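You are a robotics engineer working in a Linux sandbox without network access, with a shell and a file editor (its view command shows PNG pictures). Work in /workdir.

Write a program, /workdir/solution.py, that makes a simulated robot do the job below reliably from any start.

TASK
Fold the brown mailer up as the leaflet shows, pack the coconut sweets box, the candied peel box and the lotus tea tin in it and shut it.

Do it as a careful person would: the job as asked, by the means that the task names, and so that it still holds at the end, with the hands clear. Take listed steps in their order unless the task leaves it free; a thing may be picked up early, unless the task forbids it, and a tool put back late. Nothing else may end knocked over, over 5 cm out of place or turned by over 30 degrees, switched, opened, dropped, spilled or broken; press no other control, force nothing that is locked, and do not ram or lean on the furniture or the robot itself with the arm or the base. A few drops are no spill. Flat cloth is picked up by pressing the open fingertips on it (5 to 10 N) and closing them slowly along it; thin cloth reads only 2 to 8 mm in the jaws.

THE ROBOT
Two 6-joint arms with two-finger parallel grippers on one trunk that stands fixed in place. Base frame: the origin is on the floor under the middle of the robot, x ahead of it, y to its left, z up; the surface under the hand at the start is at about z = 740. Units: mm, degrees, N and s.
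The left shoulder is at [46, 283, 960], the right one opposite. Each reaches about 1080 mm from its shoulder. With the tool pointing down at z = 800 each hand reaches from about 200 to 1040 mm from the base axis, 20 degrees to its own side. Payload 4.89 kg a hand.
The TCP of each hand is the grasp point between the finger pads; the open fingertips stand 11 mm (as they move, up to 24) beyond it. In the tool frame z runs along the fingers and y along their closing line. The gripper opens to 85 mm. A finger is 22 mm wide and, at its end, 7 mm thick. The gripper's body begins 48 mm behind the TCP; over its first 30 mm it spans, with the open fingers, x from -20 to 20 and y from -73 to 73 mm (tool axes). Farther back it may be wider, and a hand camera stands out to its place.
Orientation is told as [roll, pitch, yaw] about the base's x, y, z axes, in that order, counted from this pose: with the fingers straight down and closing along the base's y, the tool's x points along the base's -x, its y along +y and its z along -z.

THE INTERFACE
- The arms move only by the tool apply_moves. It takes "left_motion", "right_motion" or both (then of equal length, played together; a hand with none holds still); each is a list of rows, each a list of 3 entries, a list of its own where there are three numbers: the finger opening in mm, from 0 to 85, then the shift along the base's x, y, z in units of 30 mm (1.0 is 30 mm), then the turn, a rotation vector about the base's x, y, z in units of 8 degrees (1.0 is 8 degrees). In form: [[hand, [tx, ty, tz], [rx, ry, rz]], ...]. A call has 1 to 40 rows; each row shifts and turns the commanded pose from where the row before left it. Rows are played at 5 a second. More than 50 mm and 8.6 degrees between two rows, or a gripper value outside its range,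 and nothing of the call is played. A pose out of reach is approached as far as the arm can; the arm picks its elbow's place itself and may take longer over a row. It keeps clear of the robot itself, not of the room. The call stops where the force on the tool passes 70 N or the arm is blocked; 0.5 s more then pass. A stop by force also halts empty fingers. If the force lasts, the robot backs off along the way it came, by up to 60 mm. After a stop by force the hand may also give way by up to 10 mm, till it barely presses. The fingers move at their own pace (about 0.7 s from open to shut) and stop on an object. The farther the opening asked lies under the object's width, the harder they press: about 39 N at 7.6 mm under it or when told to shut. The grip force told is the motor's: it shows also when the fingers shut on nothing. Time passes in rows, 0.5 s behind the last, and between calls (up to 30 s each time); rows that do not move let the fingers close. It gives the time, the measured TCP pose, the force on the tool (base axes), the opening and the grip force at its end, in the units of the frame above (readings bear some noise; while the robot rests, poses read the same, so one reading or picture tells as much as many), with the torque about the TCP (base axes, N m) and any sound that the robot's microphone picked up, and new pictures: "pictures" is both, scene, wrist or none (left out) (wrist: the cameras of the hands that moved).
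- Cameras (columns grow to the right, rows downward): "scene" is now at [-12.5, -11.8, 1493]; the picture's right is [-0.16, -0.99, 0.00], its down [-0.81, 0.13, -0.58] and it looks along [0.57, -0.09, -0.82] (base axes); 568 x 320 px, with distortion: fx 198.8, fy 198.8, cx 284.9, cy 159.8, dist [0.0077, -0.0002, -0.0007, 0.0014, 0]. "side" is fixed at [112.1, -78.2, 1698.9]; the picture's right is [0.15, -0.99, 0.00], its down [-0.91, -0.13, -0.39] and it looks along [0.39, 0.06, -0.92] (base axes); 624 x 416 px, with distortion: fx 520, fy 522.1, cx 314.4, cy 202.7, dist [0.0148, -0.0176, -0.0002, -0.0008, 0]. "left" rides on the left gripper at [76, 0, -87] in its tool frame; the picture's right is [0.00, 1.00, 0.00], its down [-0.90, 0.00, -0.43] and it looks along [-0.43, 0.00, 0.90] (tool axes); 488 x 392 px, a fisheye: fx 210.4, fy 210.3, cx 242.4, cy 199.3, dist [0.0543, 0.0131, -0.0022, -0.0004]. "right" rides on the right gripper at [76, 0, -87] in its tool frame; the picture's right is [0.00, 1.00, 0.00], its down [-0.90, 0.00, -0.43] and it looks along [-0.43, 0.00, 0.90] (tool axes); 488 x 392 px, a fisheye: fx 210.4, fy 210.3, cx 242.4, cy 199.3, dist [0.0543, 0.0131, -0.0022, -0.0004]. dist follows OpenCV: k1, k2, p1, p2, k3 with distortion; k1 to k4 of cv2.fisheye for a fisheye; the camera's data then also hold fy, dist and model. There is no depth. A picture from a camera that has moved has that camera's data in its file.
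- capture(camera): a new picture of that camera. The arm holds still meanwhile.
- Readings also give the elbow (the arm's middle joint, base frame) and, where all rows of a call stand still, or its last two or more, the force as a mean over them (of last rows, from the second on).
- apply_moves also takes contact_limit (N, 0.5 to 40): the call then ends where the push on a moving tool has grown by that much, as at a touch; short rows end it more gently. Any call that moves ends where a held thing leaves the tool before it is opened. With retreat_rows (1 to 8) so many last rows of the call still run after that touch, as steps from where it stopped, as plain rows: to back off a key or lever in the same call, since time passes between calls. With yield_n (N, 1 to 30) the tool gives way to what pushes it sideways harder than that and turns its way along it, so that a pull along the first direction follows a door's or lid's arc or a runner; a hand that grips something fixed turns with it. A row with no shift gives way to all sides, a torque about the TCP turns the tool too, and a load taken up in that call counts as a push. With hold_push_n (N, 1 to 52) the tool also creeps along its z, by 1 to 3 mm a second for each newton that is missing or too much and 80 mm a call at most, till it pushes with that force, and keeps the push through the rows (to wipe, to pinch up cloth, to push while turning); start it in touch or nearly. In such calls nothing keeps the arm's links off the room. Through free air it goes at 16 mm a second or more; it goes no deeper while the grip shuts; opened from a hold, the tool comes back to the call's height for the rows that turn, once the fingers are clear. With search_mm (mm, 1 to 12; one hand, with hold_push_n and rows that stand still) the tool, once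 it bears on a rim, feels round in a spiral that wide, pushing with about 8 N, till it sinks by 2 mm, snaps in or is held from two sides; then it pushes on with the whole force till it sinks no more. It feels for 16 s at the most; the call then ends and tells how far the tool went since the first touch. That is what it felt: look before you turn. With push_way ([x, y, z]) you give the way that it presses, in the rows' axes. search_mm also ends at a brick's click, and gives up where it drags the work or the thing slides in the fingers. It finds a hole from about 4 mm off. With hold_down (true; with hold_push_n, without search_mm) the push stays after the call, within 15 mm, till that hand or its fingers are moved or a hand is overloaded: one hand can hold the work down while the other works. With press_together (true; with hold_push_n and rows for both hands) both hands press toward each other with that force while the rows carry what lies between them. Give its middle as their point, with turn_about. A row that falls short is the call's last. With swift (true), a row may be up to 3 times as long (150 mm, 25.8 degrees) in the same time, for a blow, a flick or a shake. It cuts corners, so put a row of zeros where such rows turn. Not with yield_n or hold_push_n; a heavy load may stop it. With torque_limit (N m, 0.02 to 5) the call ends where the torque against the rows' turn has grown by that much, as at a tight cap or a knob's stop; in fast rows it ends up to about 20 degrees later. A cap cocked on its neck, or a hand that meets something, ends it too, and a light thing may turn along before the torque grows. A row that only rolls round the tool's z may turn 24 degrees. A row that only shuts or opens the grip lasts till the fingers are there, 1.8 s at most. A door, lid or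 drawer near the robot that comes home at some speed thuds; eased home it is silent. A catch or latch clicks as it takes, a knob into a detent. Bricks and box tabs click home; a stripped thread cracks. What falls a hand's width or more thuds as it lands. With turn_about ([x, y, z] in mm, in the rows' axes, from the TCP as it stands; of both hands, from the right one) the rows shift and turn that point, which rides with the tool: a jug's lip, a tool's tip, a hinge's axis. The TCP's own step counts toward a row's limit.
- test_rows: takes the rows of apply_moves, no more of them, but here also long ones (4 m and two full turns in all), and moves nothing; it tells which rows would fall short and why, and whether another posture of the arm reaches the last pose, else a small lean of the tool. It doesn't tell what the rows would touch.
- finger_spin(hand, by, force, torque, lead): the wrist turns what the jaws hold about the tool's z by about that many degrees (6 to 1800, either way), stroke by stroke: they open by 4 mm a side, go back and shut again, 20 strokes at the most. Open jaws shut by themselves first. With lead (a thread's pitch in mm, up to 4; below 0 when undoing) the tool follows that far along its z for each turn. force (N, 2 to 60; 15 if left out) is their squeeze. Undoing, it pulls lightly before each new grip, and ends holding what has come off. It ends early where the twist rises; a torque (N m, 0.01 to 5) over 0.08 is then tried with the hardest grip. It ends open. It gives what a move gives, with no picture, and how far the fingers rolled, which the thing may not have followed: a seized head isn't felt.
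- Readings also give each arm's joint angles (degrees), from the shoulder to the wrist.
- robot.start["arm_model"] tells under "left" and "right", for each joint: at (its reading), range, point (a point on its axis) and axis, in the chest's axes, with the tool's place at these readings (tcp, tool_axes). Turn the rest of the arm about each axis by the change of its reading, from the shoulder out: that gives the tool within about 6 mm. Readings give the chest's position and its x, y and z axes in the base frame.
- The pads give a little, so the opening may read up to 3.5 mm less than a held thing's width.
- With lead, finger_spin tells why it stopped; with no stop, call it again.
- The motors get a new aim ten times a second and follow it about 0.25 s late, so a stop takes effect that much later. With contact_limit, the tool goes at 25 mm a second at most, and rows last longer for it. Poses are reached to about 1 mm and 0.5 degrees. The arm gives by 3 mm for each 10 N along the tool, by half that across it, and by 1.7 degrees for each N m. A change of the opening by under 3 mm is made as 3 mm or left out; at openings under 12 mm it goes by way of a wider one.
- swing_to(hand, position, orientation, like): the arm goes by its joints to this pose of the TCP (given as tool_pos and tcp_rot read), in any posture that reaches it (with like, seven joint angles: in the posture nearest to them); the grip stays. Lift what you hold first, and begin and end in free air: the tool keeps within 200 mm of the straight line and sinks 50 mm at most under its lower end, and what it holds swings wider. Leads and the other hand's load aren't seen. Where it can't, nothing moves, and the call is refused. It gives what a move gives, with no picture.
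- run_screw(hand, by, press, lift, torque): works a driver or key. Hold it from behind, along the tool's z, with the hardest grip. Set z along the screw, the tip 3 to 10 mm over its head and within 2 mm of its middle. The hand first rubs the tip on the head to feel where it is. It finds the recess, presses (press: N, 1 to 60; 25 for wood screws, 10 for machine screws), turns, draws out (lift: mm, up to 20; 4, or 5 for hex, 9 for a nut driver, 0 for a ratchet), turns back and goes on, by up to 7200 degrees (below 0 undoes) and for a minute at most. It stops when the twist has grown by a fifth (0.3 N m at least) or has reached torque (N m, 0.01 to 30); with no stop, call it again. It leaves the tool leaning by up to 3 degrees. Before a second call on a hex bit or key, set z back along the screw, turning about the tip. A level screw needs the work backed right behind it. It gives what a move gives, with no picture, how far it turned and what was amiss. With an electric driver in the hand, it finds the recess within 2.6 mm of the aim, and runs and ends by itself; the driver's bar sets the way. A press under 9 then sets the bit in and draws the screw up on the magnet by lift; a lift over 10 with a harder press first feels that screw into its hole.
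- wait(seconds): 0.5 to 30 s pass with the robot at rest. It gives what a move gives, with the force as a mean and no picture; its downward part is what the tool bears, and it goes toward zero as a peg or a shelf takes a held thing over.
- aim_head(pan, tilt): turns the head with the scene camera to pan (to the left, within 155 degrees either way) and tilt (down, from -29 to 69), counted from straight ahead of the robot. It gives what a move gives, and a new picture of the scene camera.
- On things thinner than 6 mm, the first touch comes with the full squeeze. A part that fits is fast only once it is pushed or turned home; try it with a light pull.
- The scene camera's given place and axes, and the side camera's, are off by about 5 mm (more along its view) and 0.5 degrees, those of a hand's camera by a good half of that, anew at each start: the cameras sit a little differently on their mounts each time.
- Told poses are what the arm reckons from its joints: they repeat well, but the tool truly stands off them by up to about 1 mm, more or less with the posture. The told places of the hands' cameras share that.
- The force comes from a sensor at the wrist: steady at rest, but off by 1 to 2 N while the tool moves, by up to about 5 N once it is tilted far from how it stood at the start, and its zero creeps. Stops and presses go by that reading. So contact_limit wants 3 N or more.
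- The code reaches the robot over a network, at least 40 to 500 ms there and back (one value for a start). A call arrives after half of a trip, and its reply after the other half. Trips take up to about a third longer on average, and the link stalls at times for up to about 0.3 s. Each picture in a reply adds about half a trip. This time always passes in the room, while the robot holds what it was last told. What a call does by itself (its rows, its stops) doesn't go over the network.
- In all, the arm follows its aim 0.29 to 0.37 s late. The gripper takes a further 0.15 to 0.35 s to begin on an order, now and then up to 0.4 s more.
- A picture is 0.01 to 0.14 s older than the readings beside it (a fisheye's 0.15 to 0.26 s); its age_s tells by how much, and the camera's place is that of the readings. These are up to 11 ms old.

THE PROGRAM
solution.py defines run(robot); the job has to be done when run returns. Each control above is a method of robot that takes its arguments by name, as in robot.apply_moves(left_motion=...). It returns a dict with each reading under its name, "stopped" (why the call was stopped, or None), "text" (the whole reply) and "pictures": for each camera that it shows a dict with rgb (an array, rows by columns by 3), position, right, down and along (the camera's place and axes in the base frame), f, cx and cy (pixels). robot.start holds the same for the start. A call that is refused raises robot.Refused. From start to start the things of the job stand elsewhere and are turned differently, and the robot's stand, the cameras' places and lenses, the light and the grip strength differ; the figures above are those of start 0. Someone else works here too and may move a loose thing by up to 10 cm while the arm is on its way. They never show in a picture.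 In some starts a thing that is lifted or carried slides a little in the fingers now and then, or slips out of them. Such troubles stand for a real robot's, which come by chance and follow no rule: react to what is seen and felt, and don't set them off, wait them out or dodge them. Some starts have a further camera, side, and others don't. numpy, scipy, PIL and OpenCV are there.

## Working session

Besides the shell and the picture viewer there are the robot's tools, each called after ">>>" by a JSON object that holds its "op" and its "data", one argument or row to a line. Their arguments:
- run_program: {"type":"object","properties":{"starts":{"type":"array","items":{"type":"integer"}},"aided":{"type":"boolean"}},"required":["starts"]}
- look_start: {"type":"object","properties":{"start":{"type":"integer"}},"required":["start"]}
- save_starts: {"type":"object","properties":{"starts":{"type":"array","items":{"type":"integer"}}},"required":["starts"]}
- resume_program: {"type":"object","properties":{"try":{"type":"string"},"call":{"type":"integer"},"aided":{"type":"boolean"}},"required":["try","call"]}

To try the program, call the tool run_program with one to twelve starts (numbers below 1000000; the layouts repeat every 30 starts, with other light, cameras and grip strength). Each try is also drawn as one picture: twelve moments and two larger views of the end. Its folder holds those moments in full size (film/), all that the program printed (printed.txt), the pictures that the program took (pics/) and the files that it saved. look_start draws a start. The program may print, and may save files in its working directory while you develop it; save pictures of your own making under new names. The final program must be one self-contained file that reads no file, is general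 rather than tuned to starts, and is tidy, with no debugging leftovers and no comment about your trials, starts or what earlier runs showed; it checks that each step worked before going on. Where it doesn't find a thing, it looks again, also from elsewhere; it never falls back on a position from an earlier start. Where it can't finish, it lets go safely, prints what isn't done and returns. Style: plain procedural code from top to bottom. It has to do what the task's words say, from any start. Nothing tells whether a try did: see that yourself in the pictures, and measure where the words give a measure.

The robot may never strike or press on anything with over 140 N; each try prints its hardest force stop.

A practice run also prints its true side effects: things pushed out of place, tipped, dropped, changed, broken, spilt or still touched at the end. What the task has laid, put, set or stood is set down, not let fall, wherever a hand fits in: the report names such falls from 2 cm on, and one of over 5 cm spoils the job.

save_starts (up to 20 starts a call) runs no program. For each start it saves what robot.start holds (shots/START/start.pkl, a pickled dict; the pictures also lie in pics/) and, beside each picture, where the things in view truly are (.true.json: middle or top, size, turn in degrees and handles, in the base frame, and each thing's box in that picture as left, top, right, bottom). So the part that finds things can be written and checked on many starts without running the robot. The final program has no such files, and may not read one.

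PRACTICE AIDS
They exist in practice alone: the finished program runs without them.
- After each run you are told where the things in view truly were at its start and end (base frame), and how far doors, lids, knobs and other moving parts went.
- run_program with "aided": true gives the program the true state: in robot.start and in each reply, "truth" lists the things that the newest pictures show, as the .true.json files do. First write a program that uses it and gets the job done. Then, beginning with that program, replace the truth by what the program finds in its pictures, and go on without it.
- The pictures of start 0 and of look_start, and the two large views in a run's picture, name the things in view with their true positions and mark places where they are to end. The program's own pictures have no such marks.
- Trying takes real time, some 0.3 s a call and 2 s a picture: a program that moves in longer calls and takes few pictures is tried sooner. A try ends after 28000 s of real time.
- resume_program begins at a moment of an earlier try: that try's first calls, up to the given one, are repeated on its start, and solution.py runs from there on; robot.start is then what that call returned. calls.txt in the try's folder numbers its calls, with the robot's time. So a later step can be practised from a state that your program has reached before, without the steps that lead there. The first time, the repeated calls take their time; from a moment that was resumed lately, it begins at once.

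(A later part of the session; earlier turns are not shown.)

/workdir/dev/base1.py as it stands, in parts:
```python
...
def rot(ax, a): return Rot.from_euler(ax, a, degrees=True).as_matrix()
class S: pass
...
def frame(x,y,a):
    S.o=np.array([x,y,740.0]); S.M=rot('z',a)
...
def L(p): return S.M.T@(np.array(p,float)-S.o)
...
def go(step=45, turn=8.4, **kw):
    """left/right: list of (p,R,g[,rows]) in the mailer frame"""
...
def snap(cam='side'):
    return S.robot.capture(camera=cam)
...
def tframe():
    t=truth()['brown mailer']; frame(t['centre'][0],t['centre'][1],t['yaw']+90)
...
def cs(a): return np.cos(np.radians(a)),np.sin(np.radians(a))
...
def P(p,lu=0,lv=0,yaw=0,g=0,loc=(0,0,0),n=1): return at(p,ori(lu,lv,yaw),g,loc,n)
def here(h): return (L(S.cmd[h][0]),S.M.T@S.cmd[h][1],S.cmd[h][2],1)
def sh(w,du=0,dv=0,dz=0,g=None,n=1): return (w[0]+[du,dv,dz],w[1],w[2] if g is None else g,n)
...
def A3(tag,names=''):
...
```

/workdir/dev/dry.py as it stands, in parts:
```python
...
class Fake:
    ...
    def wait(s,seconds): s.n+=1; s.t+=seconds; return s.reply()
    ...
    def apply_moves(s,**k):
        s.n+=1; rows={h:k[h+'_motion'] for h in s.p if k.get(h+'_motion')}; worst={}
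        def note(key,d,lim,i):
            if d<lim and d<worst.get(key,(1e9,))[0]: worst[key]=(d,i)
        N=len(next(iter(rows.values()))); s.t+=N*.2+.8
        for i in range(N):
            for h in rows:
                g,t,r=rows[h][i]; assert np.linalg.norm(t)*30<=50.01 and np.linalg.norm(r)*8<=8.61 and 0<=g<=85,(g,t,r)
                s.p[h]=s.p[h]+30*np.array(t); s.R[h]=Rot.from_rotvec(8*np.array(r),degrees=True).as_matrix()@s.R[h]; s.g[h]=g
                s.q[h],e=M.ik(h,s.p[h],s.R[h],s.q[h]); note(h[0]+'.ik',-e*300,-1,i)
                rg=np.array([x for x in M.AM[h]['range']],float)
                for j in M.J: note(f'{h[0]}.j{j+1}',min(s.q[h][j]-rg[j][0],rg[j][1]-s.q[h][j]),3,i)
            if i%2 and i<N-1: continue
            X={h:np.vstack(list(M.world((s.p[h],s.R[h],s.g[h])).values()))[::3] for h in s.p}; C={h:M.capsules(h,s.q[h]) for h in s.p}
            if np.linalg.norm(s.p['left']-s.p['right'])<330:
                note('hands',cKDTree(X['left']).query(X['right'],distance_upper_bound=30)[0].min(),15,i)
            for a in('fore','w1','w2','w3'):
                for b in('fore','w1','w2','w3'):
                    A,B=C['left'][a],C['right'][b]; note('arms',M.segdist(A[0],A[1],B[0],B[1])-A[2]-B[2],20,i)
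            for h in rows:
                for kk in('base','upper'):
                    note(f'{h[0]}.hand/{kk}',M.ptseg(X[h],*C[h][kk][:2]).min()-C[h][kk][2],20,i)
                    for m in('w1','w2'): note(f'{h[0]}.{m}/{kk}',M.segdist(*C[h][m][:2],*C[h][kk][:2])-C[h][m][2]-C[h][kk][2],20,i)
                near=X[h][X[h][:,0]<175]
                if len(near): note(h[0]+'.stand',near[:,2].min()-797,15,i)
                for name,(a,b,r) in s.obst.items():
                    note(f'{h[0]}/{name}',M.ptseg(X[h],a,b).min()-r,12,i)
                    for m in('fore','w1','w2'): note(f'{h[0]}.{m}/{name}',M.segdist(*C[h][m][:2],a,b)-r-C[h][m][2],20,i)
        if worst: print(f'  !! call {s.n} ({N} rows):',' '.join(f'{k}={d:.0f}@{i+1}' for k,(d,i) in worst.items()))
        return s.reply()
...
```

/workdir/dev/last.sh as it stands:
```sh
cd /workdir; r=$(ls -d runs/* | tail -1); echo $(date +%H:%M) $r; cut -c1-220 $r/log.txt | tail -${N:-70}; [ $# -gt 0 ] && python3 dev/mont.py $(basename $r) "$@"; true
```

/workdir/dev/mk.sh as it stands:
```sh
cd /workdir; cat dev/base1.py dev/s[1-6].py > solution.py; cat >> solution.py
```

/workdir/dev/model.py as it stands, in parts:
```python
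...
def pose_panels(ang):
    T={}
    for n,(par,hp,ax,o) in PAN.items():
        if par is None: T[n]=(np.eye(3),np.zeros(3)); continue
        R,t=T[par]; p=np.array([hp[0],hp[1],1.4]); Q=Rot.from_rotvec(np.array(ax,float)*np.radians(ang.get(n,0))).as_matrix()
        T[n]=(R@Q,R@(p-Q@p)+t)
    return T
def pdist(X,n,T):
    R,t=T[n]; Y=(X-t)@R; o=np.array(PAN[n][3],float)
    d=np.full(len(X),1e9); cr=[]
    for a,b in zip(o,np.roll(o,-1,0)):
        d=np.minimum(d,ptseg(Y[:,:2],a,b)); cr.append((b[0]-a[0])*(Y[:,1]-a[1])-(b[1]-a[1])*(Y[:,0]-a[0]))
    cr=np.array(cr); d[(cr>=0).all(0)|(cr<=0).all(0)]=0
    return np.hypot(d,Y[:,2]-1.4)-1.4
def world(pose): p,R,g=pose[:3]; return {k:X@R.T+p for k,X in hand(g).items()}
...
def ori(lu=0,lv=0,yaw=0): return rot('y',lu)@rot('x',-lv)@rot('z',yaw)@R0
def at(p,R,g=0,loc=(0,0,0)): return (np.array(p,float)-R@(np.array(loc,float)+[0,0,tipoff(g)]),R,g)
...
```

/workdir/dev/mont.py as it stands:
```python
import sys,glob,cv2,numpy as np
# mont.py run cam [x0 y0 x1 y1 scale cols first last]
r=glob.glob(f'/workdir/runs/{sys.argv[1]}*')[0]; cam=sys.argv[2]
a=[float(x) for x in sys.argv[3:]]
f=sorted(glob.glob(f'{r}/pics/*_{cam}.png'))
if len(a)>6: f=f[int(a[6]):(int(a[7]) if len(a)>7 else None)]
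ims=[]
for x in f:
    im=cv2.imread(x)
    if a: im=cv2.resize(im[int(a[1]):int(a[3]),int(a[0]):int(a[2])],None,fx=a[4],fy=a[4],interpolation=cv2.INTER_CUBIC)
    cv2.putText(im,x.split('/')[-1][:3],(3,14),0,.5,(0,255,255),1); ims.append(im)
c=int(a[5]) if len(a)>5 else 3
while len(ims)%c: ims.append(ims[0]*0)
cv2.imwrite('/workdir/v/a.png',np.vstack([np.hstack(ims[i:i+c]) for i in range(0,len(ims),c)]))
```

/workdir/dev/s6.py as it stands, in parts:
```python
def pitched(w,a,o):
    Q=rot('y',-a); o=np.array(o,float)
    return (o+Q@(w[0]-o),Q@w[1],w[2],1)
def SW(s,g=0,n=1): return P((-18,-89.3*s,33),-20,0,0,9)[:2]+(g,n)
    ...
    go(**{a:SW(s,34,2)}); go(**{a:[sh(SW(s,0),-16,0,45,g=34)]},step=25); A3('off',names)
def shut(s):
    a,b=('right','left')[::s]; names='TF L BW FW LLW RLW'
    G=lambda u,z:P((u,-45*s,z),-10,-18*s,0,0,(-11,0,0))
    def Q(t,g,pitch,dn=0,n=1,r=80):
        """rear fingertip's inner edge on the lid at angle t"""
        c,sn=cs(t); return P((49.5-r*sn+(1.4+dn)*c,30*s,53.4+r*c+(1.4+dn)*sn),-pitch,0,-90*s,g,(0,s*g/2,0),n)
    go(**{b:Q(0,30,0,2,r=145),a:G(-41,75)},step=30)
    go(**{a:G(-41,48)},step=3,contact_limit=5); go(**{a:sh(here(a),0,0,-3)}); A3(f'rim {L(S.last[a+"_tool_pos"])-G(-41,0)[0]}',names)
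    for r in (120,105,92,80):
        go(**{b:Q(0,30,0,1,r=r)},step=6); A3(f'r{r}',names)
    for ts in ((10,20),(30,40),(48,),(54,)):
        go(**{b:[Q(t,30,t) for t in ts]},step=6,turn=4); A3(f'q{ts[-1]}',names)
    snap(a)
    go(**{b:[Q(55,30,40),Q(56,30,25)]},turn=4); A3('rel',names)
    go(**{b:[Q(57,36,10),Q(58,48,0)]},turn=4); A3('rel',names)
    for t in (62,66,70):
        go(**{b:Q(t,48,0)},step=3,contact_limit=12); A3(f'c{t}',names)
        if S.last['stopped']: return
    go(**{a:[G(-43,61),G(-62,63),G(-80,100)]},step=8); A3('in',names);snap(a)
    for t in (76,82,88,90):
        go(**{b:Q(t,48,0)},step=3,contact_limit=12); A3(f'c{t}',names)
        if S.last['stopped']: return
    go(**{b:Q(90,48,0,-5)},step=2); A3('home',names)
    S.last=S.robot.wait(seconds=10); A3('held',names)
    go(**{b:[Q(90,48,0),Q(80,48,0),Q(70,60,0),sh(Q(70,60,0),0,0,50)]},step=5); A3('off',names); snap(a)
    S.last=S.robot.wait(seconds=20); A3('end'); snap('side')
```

```bash
cd /workdir && python3 - <<'E'
s=open('dev/dry.py').read()
s=s.replace("                near=X[h]","                for m in('fore','w1','w2'): note(f'{h[0]}.{m}/table',min(C[h][m][0][2],C[h][m][1][2])-C[h][m][2]-740,60,i)\n                near=X[h]")
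open('dev/dry.py','w').write(s)
s=open('dev/s6.py').read()
i=s.index('def SW'); j=s.index('def shut')
s=s[:i]+'''def WG(s,g=0,n=1,back=0):
    w=P((36,-80*s,84),-55,0,0,3); return (w[0]-back*w[1][:,2],w[1],g,n)
def tuck(s):
    """s: side of the hand that works"""
    a,b=('right','left')[::s]; names='TF L BW LLW RLW'
    K=(49.5,0,149)
    grip=P((50,30*s,161),0,15*s,-90*s,0)
    go(**{b:[P((0,170*s,240),0,0,-45*s,34),sh(grip,0,15*s,50,g=34)],a:[P((-50,-150*s,170),-25,0,0,30),WG(s,30,back=55)]})
    go(**{a:WG(s,30),b:sh(grip,g=34)},step=20); go(**{a:WG(s,0,2),b:sh(grip,n=2)}); A3(f'pinch {S.last[a+"_finger_gap"]} {S.last[b+"_finger_gap"]}',names)
    go(**{b:[pitched(grip,x,K) for x in range(10,61,10)]},turn=6); A3('pitched',names)
    S.last=S.robot.wait(seconds=4)
    go(**{b:[pitched(grip,x,K) for x in (50,38)]},turn=6); w=here(b); go(**{b:sh(w,g=30,n=2)})
    w=here(b); go(**{b:[sh(w,*(-55*w[1][:,2])),Q(s,0,26,0,2,r=150)]},step=25); A3('let',names)
    for r in (128,116,104,92):
        go(**{b:Q(s,0,26,0,1,r=r)},step=6); A3(f'r{r}',names)
    go(**{a:WG(s,30,2)}); go(**{a:WG(s,30,back=60)},step=25); A3('off',names)
def Q(s,t,g,pitch,dn=0,n=1,r=81):
    """rear fingertip's inner edge on the lid at angle t"""
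    c,sn=cs(t); return P((49.5-r*sn+(1.4+dn)*c,30*s,53.4+r*c+(1.4+dn)*sn),-pitch,0,-90*s,g,(0,s*g/2,0),n)
def shut(s):
    a,b=('right','left')[::s]; names='TF L BW FW LLW RLW'
    G=lambda u,z,v=45:P((u,-v*s,z),-10,-20*s,0,0,(-11,0,0))
    go(**{a:G(-41,75)},step=30)
    go(**{a:G(-41,48)},step=3,contact_limit=5); go(**{a:sh(here(a),0,0,-3)}); A3(f'rim {L(S.last[a+"_tool_pos"])-G(-41,0)[0]}',names)
    go(**{b:Q(s,0,26,0,.5)},step=6); A3(f'deep',names)
    for ts in ((10,20),(30,40),(48,),(54,)):
        go(**{b:[Q(s,t,26,t) for t in ts]},step=6,turn=4); A3(f'q{ts[-1]}',names)
    snap(a)
    go(**{b:[Q(s,55,26,40),Q(s,56,26,25)]},turn=4); A3('rel',names)
    go(**{b:[Q(s,57,34,10),Q(s,58,48,0)]},turn=4); A3('rel',names)
    for t in (62,66,70):
        go(**{b:Q(s,t,48,0)},step=3,contact_limit=12); A3(f'c{t}',names)
        if S.last['stopped']: return
    go(**{a:[G(-43,61),G(-62,63,60),G(-80,100,120)]},step=8); A3('in',names);snap(a)
    for t in (76,82,88,90):
        go(**{b:Q(s,t,48,0)},step=3,contact_limit=12); A3(f'c{t}',names)
        if S.last['stopped']: return
    go(**{b:Q(s,90,48,0,-5)},step=2); A3('home',names)
    S.last=S.robot.wait(seconds=10); A3('held',names)
    go(**{b:[Q(s,90,48,0),Q(s,80,48,0),Q(s,70,60,0),sh(Q(s,70,60,0),0,0,50)]},step=5); A3('off',names); snap(a)
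    S.last=S.robot.wait(seconds=20); A3('end'); snap('side')
'''
open('dev/s6.py','w').write(s)
E
sh dev/mk.sh <<'E'
def main(robot):
    frame(426,60,0)
    tuck(1); shut(1)
E
python3 dev/dry.py 426 60
```

```text
[pinch 2.8 2.8] [pitched] [let] [r128] [r116] [r104] [r92] [off] [rim [-2.13162821e-14  0.00000000e+00  4.50000000e+01]] [deep] [q20] [q40] [q48] [q54] [rel] [rel] [c62] [c66] [c70] [in] [c76] [c82] [c88] [c90] [home] [held] [off] [end] t 94.2
```

>>> {"op": "resume_program", "data": {
  "try": "033_start0",
  "call": 147,
  "aided": true
}}

```text
start 0: the program ran to its end; ended at 450 s after 41 calls; force stops 0; side effects: none; picture: runs/045_start0/film.png
truly, at the start (base frame, mm): brown mailer middle [441.0, -40.0, 741.0], turned -87.0 degrees; coconut sweets box middle [439.0, 266.0, 751.0], turned -151.0 degrees; brown mailer inside top [445.0, -40.0, 743.0], turned -87.0 degrees; candied peel box middle [508.0, -287.0, 750.0], turned 49.0 degrees; lotus tea tin middle [658.0, -246.0, 752.0], turned 50.0 degrees; filter housing middle [601.0, -378.0, 807.0], turned -90.0 degrees; filter housing middle [496.0, -378.0, 807.0], turned -90.0 degrees; filter housing middle [391.0, -378.0, 807.0], turned -90.0 degrees; yellow end piece middle [571.0, -458.0, 747.0], turned -90.0 degrees; yellow end piece middle [481.0, -458.0, 747.0], turned -90.0 degrees; brown mailer left lid wing middle [585.0, 68.0, 741.0], turned to 0.0 degrees (shut 90.0, open 0.0); brown mailer left back ear middle [509.0, 74.0, 741.0], turned to 0.0 degrees (shut 90.0, open 0.0); yellow end piece middle [391.0, -458.0, 747.0], turned -90.0 degrees; leaflet middle [785.0, 15.0, 873.0], turned -90.0 degrees; brown mailer left inner wall middle [432.0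, 139.0, 741.0], turned to -0.0 degrees (shut 90.0, open 0.0); brown mailer right inner wall middle [449.0, -219.0, 741.0], turned to 0.0 degrees (shut 90.0, open 0.0)
truly, at the end (base frame, mm): brown mailer middle [471.0, 69.0, 741.0], turned -89.0 degrees; coconut sweets box middle [439.0, 266.0, 751.0], turned -151.0 degrees; candied peel box middle [508.0, -287.0, 750.0], turned 49.0 degrees; lotus tea tin middle [658.0, -246.0, 752.0], turned 50.0 degrees; brown mailer tuck flap middle [420.0, 68.0, 853.0], turned to 31.5 degrees (shut 90.0, open 0.0); brown mailer lid middle [481.0, 70.0, 823.0], turned to 52.3 degrees (shut 90.0, open 0.0); brown mailer front wall middle [422.0, 68.0, 768.0], turned to 89.8 degrees (shut 90.0, open 0.0); brown mailer left lid wing middle [467.0, 150.0, 808.0], turned to 95.4 degrees (shut 90.0, open 0.0); brown mailer left wall top middle [469.0, 160.0, 795.0], turned to 80.2 degrees (shut 90.0, open 0.0); brown mailer right lid wing middle [471.0, -13.0, 808.0], turned to 88.8 degrees (shut 90.0, open 0.0); brown mailer right wall top middle [474.0, -21.0, 795.0], turned to 81.6 degrees (shut 90.0, open 0.0); brown mailer left inner wall middle [469.0, 156.0, 770.0], turned to 98.9 degrees (shut 90.0, open 0.0); brown mailer left outer wall middle [469.0, 163.0, 768.0], turned to 89.6 degrees (shut 90.0, open 0.0); brown mailer right outer wall middle [474.0, -24.0, 768.0], turned to 89.5 degrees (shut 90.0, open 0.0); brown mailer right inner wall middle [474.0, -17.0, 770.0], turned to 97.6 degrees (shut 90.0, open 0.0); brown mailer back wall middle [520.0, 71.0, 768.0], turned to 91.3 degrees (shut 90.0, open 0.0)
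truly, parts that move: brown mailer left lid wing turns from 90 (shut) to 0 (open) degrees: 0 at the start, 0 to 95.6 on the way, 95.4 at the end; brown mailer left back ear turns from 90 (shut) to 0 (open) degrees: 0 at the start, 0 to 0 on the way, 0 at the end; brown mailer left inner wall turns from 90 (shut) to 0 (open) degrees: -0 at the start, -0 to 98.9 on the way, 98.9 at the end; brown mailer right inner wall turns from 90 (shut) to 0 (open) degrees: 0 at the start, 0 to 97.7 on the way, 97.6 at the end; brown mailer tuck flap turns from 90 (shut) to 0 (open) degrees: 0.1 at the start, 0.1 to 59.6 on the way, 31.5 at the end; brown mailer lid turns from 90 (shut) to 0 (open) degrees: 0.3 at the start, 0.1 to 85.9 on the way, 52.3 at the end; brown mailer left wall top turns from 90 (shut) to 0 (open) degrees: 80.2 at the start, 80.2 to 80.2 on the way, 80.2 at the end; brown mailer right lid wing turns from 90 (shut) to 0 (open) degrees: 93.3 at the start, 83.3 to 93.3 on the way, 88.8 at the end
```

```bash
cd /workdir && sh dev/last.sh right 0 0 488 392 1 3 -3
```

```text
14:03 runs/045_start0
[pinch 2.8 2.8] t=360 lF[0,2,1] rF[0,-2,0] TF=0 L=0 BW=90 LLW=96 RLW=90 M[0,1,2] a0 tilt0
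[pitched] t=363 lF[1,4,0] rF[1,-2,0] TF=59 L=0 BW=90 LLW=96 RLW=90 M[0,1,2] a0 tilt0
[let] t=373 lF[0,0,0] rF[0,0,0] TF=32 L=0 BW=90 LLW=96 RLW=90 M[0,1,2] a0 tilt0
[r128] t=375 lF[-2,2,6] rF[2,-2,0] TF=42 L=1 BW=90 LLW=96 RLW=87 M[3,3,2] a-3 tilt1
[r116] t=376 lF[0,-1,1] rF[1,0,0] TF=32 L=0 BW=90 LLW=96 RLW=83 M[10,7,2] a-7 tilt0
[r104] t=377 lF[2,-1,7] rF[0,0,0] TF=43 L=0 BW=90 LLW=96 RLW=84 M[10,7,2] a-7 tilt0
[r92] t=378 lF[-2,1,27] rF[3,0,0] TF=49 L=0 BW=90 LLW=96 RLW=84 M[10,7,2] a-7 tilt0
[off] t=381 lF[0,0,25] rF[1,0,0] TF=45 L=13 BW=90 LLW=96 RLW=84 M[11,6,9] a-7 tilt9
[rim [ 0.48448055 -0.41737318 46.39951957]] t=386 lF[0,0,24] rF[0,0,0] TF=44 L=14 BW=90 FW=90 LLW=96 RLW=84 M[11,6,10] a-6 tilt10
[deep] t=388 lF[0,-1,7] rF[-1,0,0] TF=24 L=64 FW=90 LLW=96 RLW=88 M[23,5,33] a-6 tilt42
[q20] t=390 lF[1,1,3] rF[-1,0,0] TF=31 L=61 FW=90 LLW=96 RLW=88 M[18,2,23] a-5 tilt26
STOP stopped in row 4 (left hand): the held thing left the tool; 
[q40] t=393 lF[2,0,1] rF[-1,0,1] TF=28 L=50 FW=90 LLW=96 RLW=88 M[40,1,4] a-3 tilt2
[q48] t=394 lF[2,1,1] rF[-1,0,0] TF=29 L=55 FW=90 LLW=96 RLW=88 M[39,2,4] a-3 tilt3
[q54] t=396 lF[2,2,1] rF[-1,0,0] TF=30 L=59 FW=90 LLW=96 RLW=88 M[36,5,2] a0 tilt1
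[rel] t=398 lF[2,0,2] rF[-1,0,0] TF=19 L=61 FW=90 LLW=96 RLW=88 M[35,5,1] a1 tilt0
[rel] t=400 lF[1,-1,2] rF[-1,0,0] TF=30 L=61 FW=90 LLW=96 RLW=88 M[38,6,2] a0 tilt1
[c62] t=402 lF[1,0,3] rF[-1,0,0] TF=30 L=64 FW=90 LLW=96 RLW=88 M[38,7,2] a1 tilt0
[c66] t=403 lF[0,-1,2] rF[0,0,0] TF=31 L=66 FW=90 LLW=95 RLW=88 M[38,8,1] a1 tilt0
[c70] t=404 lF[1,-1,3] rF[-1,0,0] TF=31 L=69 FW=90 LLW=95 RLW=88 M[39,8,2] a1 tilt0
[in] t=408 lF[1,-1,2] rF[-1,0,0] TF=32 L=69 BW=91 FW=90 LLW=95 RLW=88 M[40,9,2] a2 tilt0
[c76] t=410 lF[0,-1,2] rF[-1,0,0] TF=32 L=73 BW=91 FW=90 LLW=95 RLW=88 M[40,9,2] a2 tilt1
[c82] t=411 lF[0,-1,2] rF[-1,0,0] TF=32 L=77 BW=91 FW=90 LLW=95 RLW=88 M[40,10,2] a2 tilt1
[c88] t=412 lF[0,-1,2] rF[-1,0,0] TF=32 L=82 BW=91 FW=90 LLW=95 RLW=89 M[40,10,2] a2 tilt1
[c90] t=413 lF[0,0,2] rF[-1,0,0] TF=32 L=83 BW=91 FW=90 LLW=95 RLW=89 M[40,10,2] a2 tilt1
[home] t=414 lF[0,-1,2] rF[-1,0,0] TF=32 L=86 BW=91 FW=90 LLW=95 RLW=89 M[40,10,2] a2 tilt1
[held] t=425 lF[0,0,2] rF[-1,0,0] TF=32 L=86 BW=91 FW=90 LLW=95 RLW=89 M[40,10,2] a2 tilt0
[off] t=429 lF[0,-1,0] rF[-1,-1,0] TF=32 L=52 FW=90 LLW=95 RLW=89 M[45,9,1] a1 tilt0
[end] t=450 lF[0,-1,0] rF[-1,0,0] FW=90 L=52 LIW=99 LLW=95 LOW=90 LWT=80 RIW=98 RLW=89 ROW=90 RWT=82 TF=32 M[45,9,1] a1 tilt0
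```

```bash
cd /workdir && python3 - <<'E'
import sys; sys.path.insert(0,'dev')
from model import *
ang=dict(FW=90,BW=90,L=0,TF=0,LFE=90,RFE=90,LBE=90,RBE=90,LOW=90,ROW=90,LWT=90,RWT=90,LIW=90,RIW=90,LLW=95,RLW=93)
T=pose_panels(ang)
for lean in (20,25,30):
  for u0 in (8,12,15,18):
    p=at((u0,-89.3,33),ori(-lean,0,0),9)
    Wd=world(p); d={k:round(float(pdist(X,'RLW',T).min()),1) for k,X in Wd.items()}
    tf=min(pdist(np.vstack(list(Wd.values())),'TF',pose_panels({**ang,'TF':f})).min() for f in range(60,130,10))
    print(lean,u0,{k:v for k,v in d.items() if v<6},'tuck',round(tf))
E
```

```text
20 8 {'fol+': 4.7, 'spring+': -1.0, 'body': 4.8} tuck -1
20 12 {'fol+': 1.2, 'spring+': -1.4, 'body': 1.2} tuck -1
20 15 {'pad+': 5.4, 'fol+': -1.1, 'spring+': -1.3, 'body': -1.2} tuck -1
20 18 {'pad+': 2.9, 'fol+': -1.4, 'spring+': -1.4, 'body': -1.1} tuck -1
25 8 {'spring+': 4.2} tuck -1
25 12 {'spring+': 0.5} tuck -1
25 15 {'fol+': 3.4, 'spring+': -1.3, 'body': 5.9} tuck -1
25 18 {'pad+': 5.9, 'fol+': 0.8, 'spring+': -1.4, 'body': 3.0} tuck -1
30 8 {} tuck 3
30 12 {'spring+': 5.8} tuck -1
30 15 {'spring+': 3.2} tuck -1
30 18 {'fol+': 5.7, 'spring+': 0.6} tuck -1
```

```bash
cd /workdir && python3 - <<'E'
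import sys; sys.path.insert(0,'dev')
from model import *
ang=dict(FW=90,BW=90,L=0,TF=0,LFE=90,RFE=90,LBE=90,RBE=90,LOW=90,ROW=90,LWT=90,RWT=90,LIW=90,RIW=90,LLW=95,RLW=93)
T=pose_panels(ang)
for lean,u0,z in ((25,12,33),(30,18,33),(30,21,30),(35,25,33),(35,27,30),(40,30,36)):
    p=at((u0,-89.3,z),ori(-lean,0,0),9)
    Wd=world(p); d={k:round(float(pdist(X,'RLW',T).min()),1) for k,X in Wd.items()}
    tf=[round(pdist(np.vstack(list(Wd.values())),'TF',pose_panels({**ang,'TF':f})).min()) for f in range(80,130,10)]
    print(lean,u0,{k:v for k,v in d.items() if v<6},'tuck',tf)
E
```

```text
25 12 {'spring+': 0.5} tuck [-1, 0, 7, 14, 17]
30 18 {'fol+': 5.7, 'spring+': 0.6} tuck [-1, 2, 8, 16, 19]
30 21 {'fol+': 4.7, 'spring+': -0.4} tuck [-1, -1, 4, 12, 17]
35 25 {'fol+': 4.1, 'spring+': -1.0} tuck [-1, 2, 8, 16, 20]
35 27 {'fol+': 3.9, 'spring+': -1.0} tuck [-1, 0, 5, 12, 19]
40 30 {'pad+': 3.9, 'fol+': 2.4, 'spring+': -1.4} tuck [2, 5, 12, 19, 23]
```

```bash
cd /workdir && sh dev/mk.sh <<'E'
def main(robot):
    frame(426,60,0); S.last=robot.wait(seconds=.5); tframe(); s=1; b='left'; names='TF L BW LLW RLW'
    go(right=P((-50,-150,170),0,0,0,0),left=[sh(here('left'),0,0,20),Q(s,0,28,0,2,r=150)])
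    for r in (116,104,92):
        go(**{b:Q(s,0,26,0,1,r=r)},step=6); A3(f'r{r}',names)
    shut(1)
E
python3 dev/dry.py 426 60
```

```text
[r116] [r104] [r92] [rim [-2.13162821e-14  0.00000000e+00  4.50000000e+01]] [deep] [q20] [q40] [q48] [q54] [rel] [rel] [c62] [c66] [c70] [in] [c76] [c82] [c88] [c90] [home] [held] [off] [end] t 76.69999999999999
```

>>> {"op": "resume_program", "data": {
  "try": "033_start0",
  "call": 165,
  "aided": true
}}

```text
start 0: the program ran to its end; ended at 478 s after 32 calls; force stops 0; side effects: none; picture: runs/046_start0/film.png
truly, at the start (base frame, mm): brown mailer middle [441.0, -40.0, 741.0], turned -87.0 degrees; coconut sweets box middle [439.0, 266.0, 751.0], turned -151.0 degrees; brown mailer inside top [445.0, -40.0, 743.0], turned -87.0 degrees; candied peel box middle [508.0, -287.0, 750.0], turned 49.0 degrees; lotus tea tin middle [658.0, -246.0, 752.0], turned 50.0 degrees; filter housing middle [601.0, -378.0, 807.0], turned -90.0 degrees; filter housing middle [496.0, -378.0, 807.0], turned -90.0 degrees; filter housing middle [391.0, -378.0, 807.0], turned -90.0 degrees; yellow end piece middle [571.0, -458.0, 747.0], turned -90.0 degrees; yellow end piece middle [481.0, -458.0, 747.0], turned -90.0 degrees; brown mailer left lid wing middle [585.0, 68.0, 741.0], turned to 0.0 degrees (shut 90.0, open 0.0); brown mailer left back ear middle [509.0, 74.0, 741.0], turned to 0.0 degrees (shut 90.0, open 0.0); yellow end piece middle [391.0, -458.0, 747.0], turned -90.0 degrees; leaflet middle [785.0, 15.0, 873.0], turned -90.0 degrees; brown mailer left inner wall middle [432.0, 139.0, 741.0], turned to -0.0 degrees (shut 90.0, open 0.0); brown mailer right inner wall middle [449.0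, -219.0, 741.0], turned to 0.0 degrees (shut 90.0, open 0.0)
truly, at the end (base frame, mm): brown mailer middle [468.0, 50.0, 741.0], turned -97.0 degrees; coconut sweets box middle [439.0, 266.0, 751.0], turned -151.0 degrees; brown mailer inside top [472.0, 49.0, 743.0], turned -97.0 degrees; candied peel box middle [508.0, -287.0, 750.0], turned 49.0 degrees; lotus tea tin middle [658.0, -246.0, 752.0], turned 50.0 degrees; brown mailer tuck flap middle [462.0, 51.0, 882.0], turned to 75.3 degrees (shut 90.0, open 0.0); brown mailer front wall middle [419.0, 56.0, 768.0], turned to 89.5 degrees (shut 90.0, open 0.0); brown mailer right wall top middle [456.0, -40.0, 795.0], turned to 81.9 degrees (shut 90.0, open 0.0); brown mailer left lid wing middle [493.0, 127.0, 833.0], turned to 95.4 degrees (shut 90.0, open 0.0); brown mailer right lid wing middle [471.0, -33.0, 833.0], turned to 91.5 degrees (shut 90.0, open 0.0); brown mailer lid middle [500.0, 46.0, 839.0], turned to 18.8 degrees (shut 90.0, open 0.0); brown mailer right outer wall middle [455.0, -43.0, 768.0], turned to 89.5 degrees (shut 90.0, open 0.0); brown mailer right inner wall middle [456.0, -36.0, 770.0], turned to 97.3 degrees (shut 90.0, open 0.0); brown mailer left wall top middle [479.0, 139.0, 795.0], turned to 80.2 degrees (shut 90.0, open 0.0); brown mailer left inner wall middle [479.0, 135.0, 770.0], turned to 98.9 degrees (shut 90.0, open 0.0); brown mailer left outer wall middle [480.0, 143.0, 768.0], turned to 89.5 degrees (shut 90.0, open 0.0)
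truly, parts that move: brown mailer left lid wing turns from 90 (shut) to 0 (open) degrees: 0 at the start, 0 to 95.4 on the way, 95.4 at the end; brown mailer left back ear turns from 90 (shut) to 0 (open) degrees: 0 at the start, 0 to 0 on the way, 0 at the end; brown mailer left inner wall turns from 90 (shut) to 0 (open) degrees: -0 at the start, -0 to 99 on the way, 98.9 at the end; brown mailer right inner wall turns from 90 (shut) to 0 (open) degrees: 0 at the start, 0 to 97.4 on the way, 97.3 at the end; brown mailer tuck flap turns from 90 (shut) to 0 (open) degrees: 75.1 at the start, 75.1 to 112.2 on the way, 75.3 at the end; brown mailer right wall top turns from 90 (shut) to 0 (open) degrees: 81.7 at the start, 81.7 to 81.9 on the way, 81.9 at the end; brown mailer right lid wing turns from 90 (shut) to 0 (open) degrees: 91.5 at the start, 91.5 to 91.5 on the way, 91.5 at the end; brown mailer right outer wall turns from 90 (shut) to 0 (open) degrees: 89.5 at the start, 89.5 to 89.5 on the way, 89.5 at the end
```

```bash
cd /workdir && sh dev/last.sh right 0 0 488 392 1 3 -3
```

```text
14:06 runs/046_start0
[r116] t=406 lF[0,-1,1] rF[0,0,0] TF=75 L=-1 BW=89 LLW=95 RLW=92 M[0,0,1] a3 tilt0
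[r104] t=408 lF[0,0,2] rF[0,-1,0] TF=78 L=-1 BW=89 LLW=95 RLW=92 M[0,0,2] a3 tilt0
[r92] t=409 lF[0,0,10] rF[0,-1,0] TF=94 L=-1 BW=89 LLW=95 RLW=92 M[0,0,2] a3 tilt1
STOP stopped in row 9 (right hand): the force on the tool changed
[rim [-0.3732872   0.14887935 56.39951957]] t=414 lF[-1,0,3] rF[-2,-1,7] TF=93 L=-2 BW=89 FW=90 LLW=95 RLW=92 M[0,0,1] a3 tilt0
[deep] t=415 lF[0,1,12] rF[-2,-1,7] TF=106 L=4 BW=90 FW=90 LLW=95 RLW=92 M[0,0,1] a3 tilt0
[q20] t=417 lF[-2,2,12] rF[-2,-1,7] TF=112 L=22 BW=91 FW=90 LLW=95 RLW=92 M[0,0,1] a3 tilt0
STOP stopped in row 8 (left hand): the held thing left the tool; 
[q40] t=421 lF[1,0,3] rF[-1,-1,0] TF=95 L=34 FW=89 LLW=95 RLW=92 M[23,-4,1] a-5 tilt0
[q48] t=423 lF[2,2,2] rF[-1,-1,0] TF=94 L=36 FW=89 LLW=95 RLW=92 M[24,-4,1] a-5 tilt0
[q54] t=424 lF[2,1,2] rF[-1,-1,0] TF=96 L=35 FW=89 LLW=95 RLW=92 M[26,-5,1] a-5 tilt0
[rel] t=426 lF[2,1,-1] rF[-1,-1,0] TF=75 L=19 FW=89 LLW=95 RLW=92 M[27,-5,1] a-5 tilt0
[rel] t=428 lF[0,-1,1] rF[-1,0,0] TF=80 L=20 FW=89 LLW=95 RLW=92 M[28,-4,1] a-5 tilt0
[c62] t=430 lF[1,0,1] rF[-1,-1,0] TF=81 L=22 FW=89 LLW=95 RLW=92 M[29,-5,1] a-5 tilt0
[c66] t=431 lF[0,0,2] rF[-1,-1,0] TF=84 L=24 FW=89 LLW=95 RLW=92 M[29,-6,1] a-5 tilt0
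[c70] t=432 lF[0,0,2] rF[-1,-1,0] TF=86 L=25 FW=89 LLW=95 RLW=92 M[29,-6,1] a-5 tilt0
[in] t=436 lF[0,0,1] rF[-1,0,0] TF=87 L=25 FW=89 LLW=95 RLW=92 M[29,-6,1] a-5 tilt0
[c76] t=437 lF[0,0,2] rF[-1,0,0] TF=91 L=28 FW=89 LLW=95 RLW=92 M[29,-6,1] a-5 tilt0
[c82] t=439 lF[0,0,2] rF[-1,0,0] TF=98 L=32 FW=89 LLW=95 RLW=92 M[29,-6,1] a-5 tilt0
[c88] t=440 lF[-1,0,3] rF[-1,0,0] TF=105 L=35 BW=91 FW=89 LLW=95 RLW=92 M[29,-6,1] a-5 tilt0
[c90] t=441 lF[-1,0,4] rF[-1,0,0] TF=106 L=36 BW=91 FW=89 LLW=95 RLW=92 M[29,-6,1] a-5 tilt0
[home] t=442 lF[0,0,1] rF[-1,0,0] TF=80 L=19 FW=90 LLW=95 RLW=92 M[38,-6,1] a-7 tilt0
[held] t=453 lF[0,0,1] rF[-1,0,0] TF=78 L=19 FW=90 LLW=95 RLW=92 M[38,-6,1] a-7 tilt0
[off] t=457 lF[0,0,0] rF[-1,0,0] TF=75 L=19 FW=90 LLW=95 RLW=92 M[38,-6,1] a-7 tilt0
[end] t=478 lF[0,-1,0] rF[-1,0,0] FW=90 L=19 LIW=99 LLW=95 LOW=90 LWT=80 RIW=97 RLW=92 ROW=90 RWT=82 TF=75 M[38,-6,1] a-7 tilt0
```

```bash
cd /workdir && cat > dev/s6.py <<'E'
def SW(s,g=0,n=1): return P((-18,-89.3*s,33),-20,0,0,9)[:2]+(g,n)
def tuck(s,x,y):
    """s: side of the hand that works"""
    a,b=('right','left')[::s]; names='TF L BW LLW RLW'
    grip=P((50,25*s,161),0,15*s,-90*s,0)
    def bent(pitch,back):
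        Q=rot('y',-pitch); K=np.array([49.5,0,149]); c,sn=cs(back)
        return (np.array([49.5+95.6*sn+back*.12,0,53.4+95.6*c])+Q@(grip[0]-K),Q@grip[1],0,1)
    go(**{b:[P((0,170*s,240),0,0,-45*s,34)],a:[P((-50,-170*s,140),-10,0,0,34),sh(SW(s,34),-16,0,45)]})
    go(**{a:SW(s,34)},step=20); go(**{a:SW(s,3,2)}); A3(f'side {S.last[a+"_finger_gap"]}',names)
    frame(x,y,0); go(**{a:sh(SW(s,3),0,0,.5),b:sh(grip,0,15*s,50,g=34)},step=15)
    go(**{a:SW(s,3),b:sh(grip,g=34)},step=25); go(**{b:sh(grip,n=2)}); A3(f'pinch {S.last[b+"_finger_gap"]}',names)
    go(**{b:[bent(p,p*.1) for p in range(10,71,10)]+[bent(76,8)]},turn=6); A3('pitched',names)
    for back in (14,20,25):
        go(**{b:bent(76,back)},step=4); A3(f'back{back}',names)
    S.last=S.robot.wait(seconds=4)
    go(**{b:[bent(70,12),bent(60,0)]},turn=6,step=8); w=here(b); go(**{b:sh(w,g=30,n=2)})
    w=here(b); go(**{b:[sh(w,*(-55*w[1][:,2])),P((-10,40*s,235),0,15*s,-90*s,30)]},step=25); A3('let',names)
    go(**{a:SW(s,34,2)}); go(**{a:[sh(SW(s,0),-16,0,45,g=34)]},step=25); A3('off',names)
def Q(s,t,g,pitch,dn=0,n=1,r=50):
    """rear fingertip's inner edge on the lid at angle t"""
    c,sn=cs(t); return P((49.5-r*sn+(1.4+dn)*c,28*s,53.4+r*c+(1.4+dn)*sn),-pitch,0,-90*s,g,(0,s*g/2,0),n)
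def shut(s):
    a,b=('right','left')[::s]; names='TF L BW FW LLW RLW'
    G=lambda u,z,v=42:P((u,-v*s,z),-10,-20*s,0,0,(-11,0,0))
    g=46
    def T(f,r=33,off=1.4):
        c,sn=cs(f); return P((49.5-r*sn+off*c,28*s,149+r*c+off*sn),42,0,-90*s,g,(0,-s*g/2,0))
    go(**{a:G(-38,75),b:[sh(T(50),10,0,45),T(50,33,10)]},step=30)
    go(**{a:G(-38,48)},step=3,contact_limit=5); go(**{a:sh(here(a),0,0,-4)}); A3(f'rim {L(S.last[a+"_tool_pos"])-G(-38,0)[0]}',names)
    for fs in ((55,65),(75,),(85,),(95,),(105,),(118,)):
        go(**{b:[T(f) for f in fs]},step=4); A3(f't{fs[-1]}',names)
    go(**{b:Q(s,0,g,-42)},step=4); A3('straddle',names)
    for ts in ((10,20),(30,40),(48,),(54,)):
        go(**{b:[Q(s,t,g,t-42) for t in ts]},step=6,turn=4); A3(f'q{ts[-1]}',names)
    snap(a)
    go(**{b:[Q(s,55,g+5,10,n=2),Q(s,56,g+12,6,n=2)]},turn=4); A3('rel',names)
    go(**{b:[Q(s,57,g+22,3,n=2),Q(s,58,80,0,n=2)]},turn=4); A3('rel',names)
    for t in (64,70,74):
        go(**{b:Q(s,t,80,0)},step=3,contact_limit=20); A3(f'c{t}',names)
        if S.last['stopped']: return
    go(**{a:[G(-40,61),G(-62,63,60),G(-80,100,120)]},step=8); A3('in',names);snap(a)
    for t in (80,86,90,94):
        go(**{b:Q(s,t,80,0)},step=3,contact_limit=20); A3(f'c{t}',names)
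        if S.last['stopped']: return
    go(**{b:Q(s,94,80,0,-5)},step=2); A3('home',names)
    S.last=S.robot.wait(seconds=10); A3('held',names)
    go(**{b:[Q(s,90,80,0),Q(s,80,80,0),Q(s,70,80,0),sh(Q(s,70,80,0),0,0,50)]},step=5); A3('off',names); snap(a)
    S.last=S.robot.wait(seconds=20); A3('end'); snap('side')
E
sh dev/mk.sh <<'E'
def main(robot):
    frame(426,60,0)
    tuck(1,510,20); shut(1)
E
python3 dev/dry.py 426 60
```

```text
[side 3.0] [pinch 2.8]   !! call 7 (16 rows): l.w2/table=58@16
[pitched]   !! call 8 (3 rows): l.w2/table=56@3
[back14]   !! call 9 (3 rows): l.w2/table=53@3
[back20]   !! call 10 (3 rows): l.w2/table=50@3
[back25] [let] [off] [rim [-2.13162821e-14  0.00000000e+00  4.40000000e+01]] [t65] [t75] [t85] [t95] [t105] [t118] [straddle] [q20] [q40] [q48] [q54] [rel] [rel] [c64]   !! call 35 (2 rows): hands=14@2
[c70]   !! call 36 (2 rows): hands=11@2
[c74]   !! call 37 (17 rows): hands=1@3
[in] [c80] [c86] [c90] [c94] [home] [held] [off] [end] t 105.20000000000005
```

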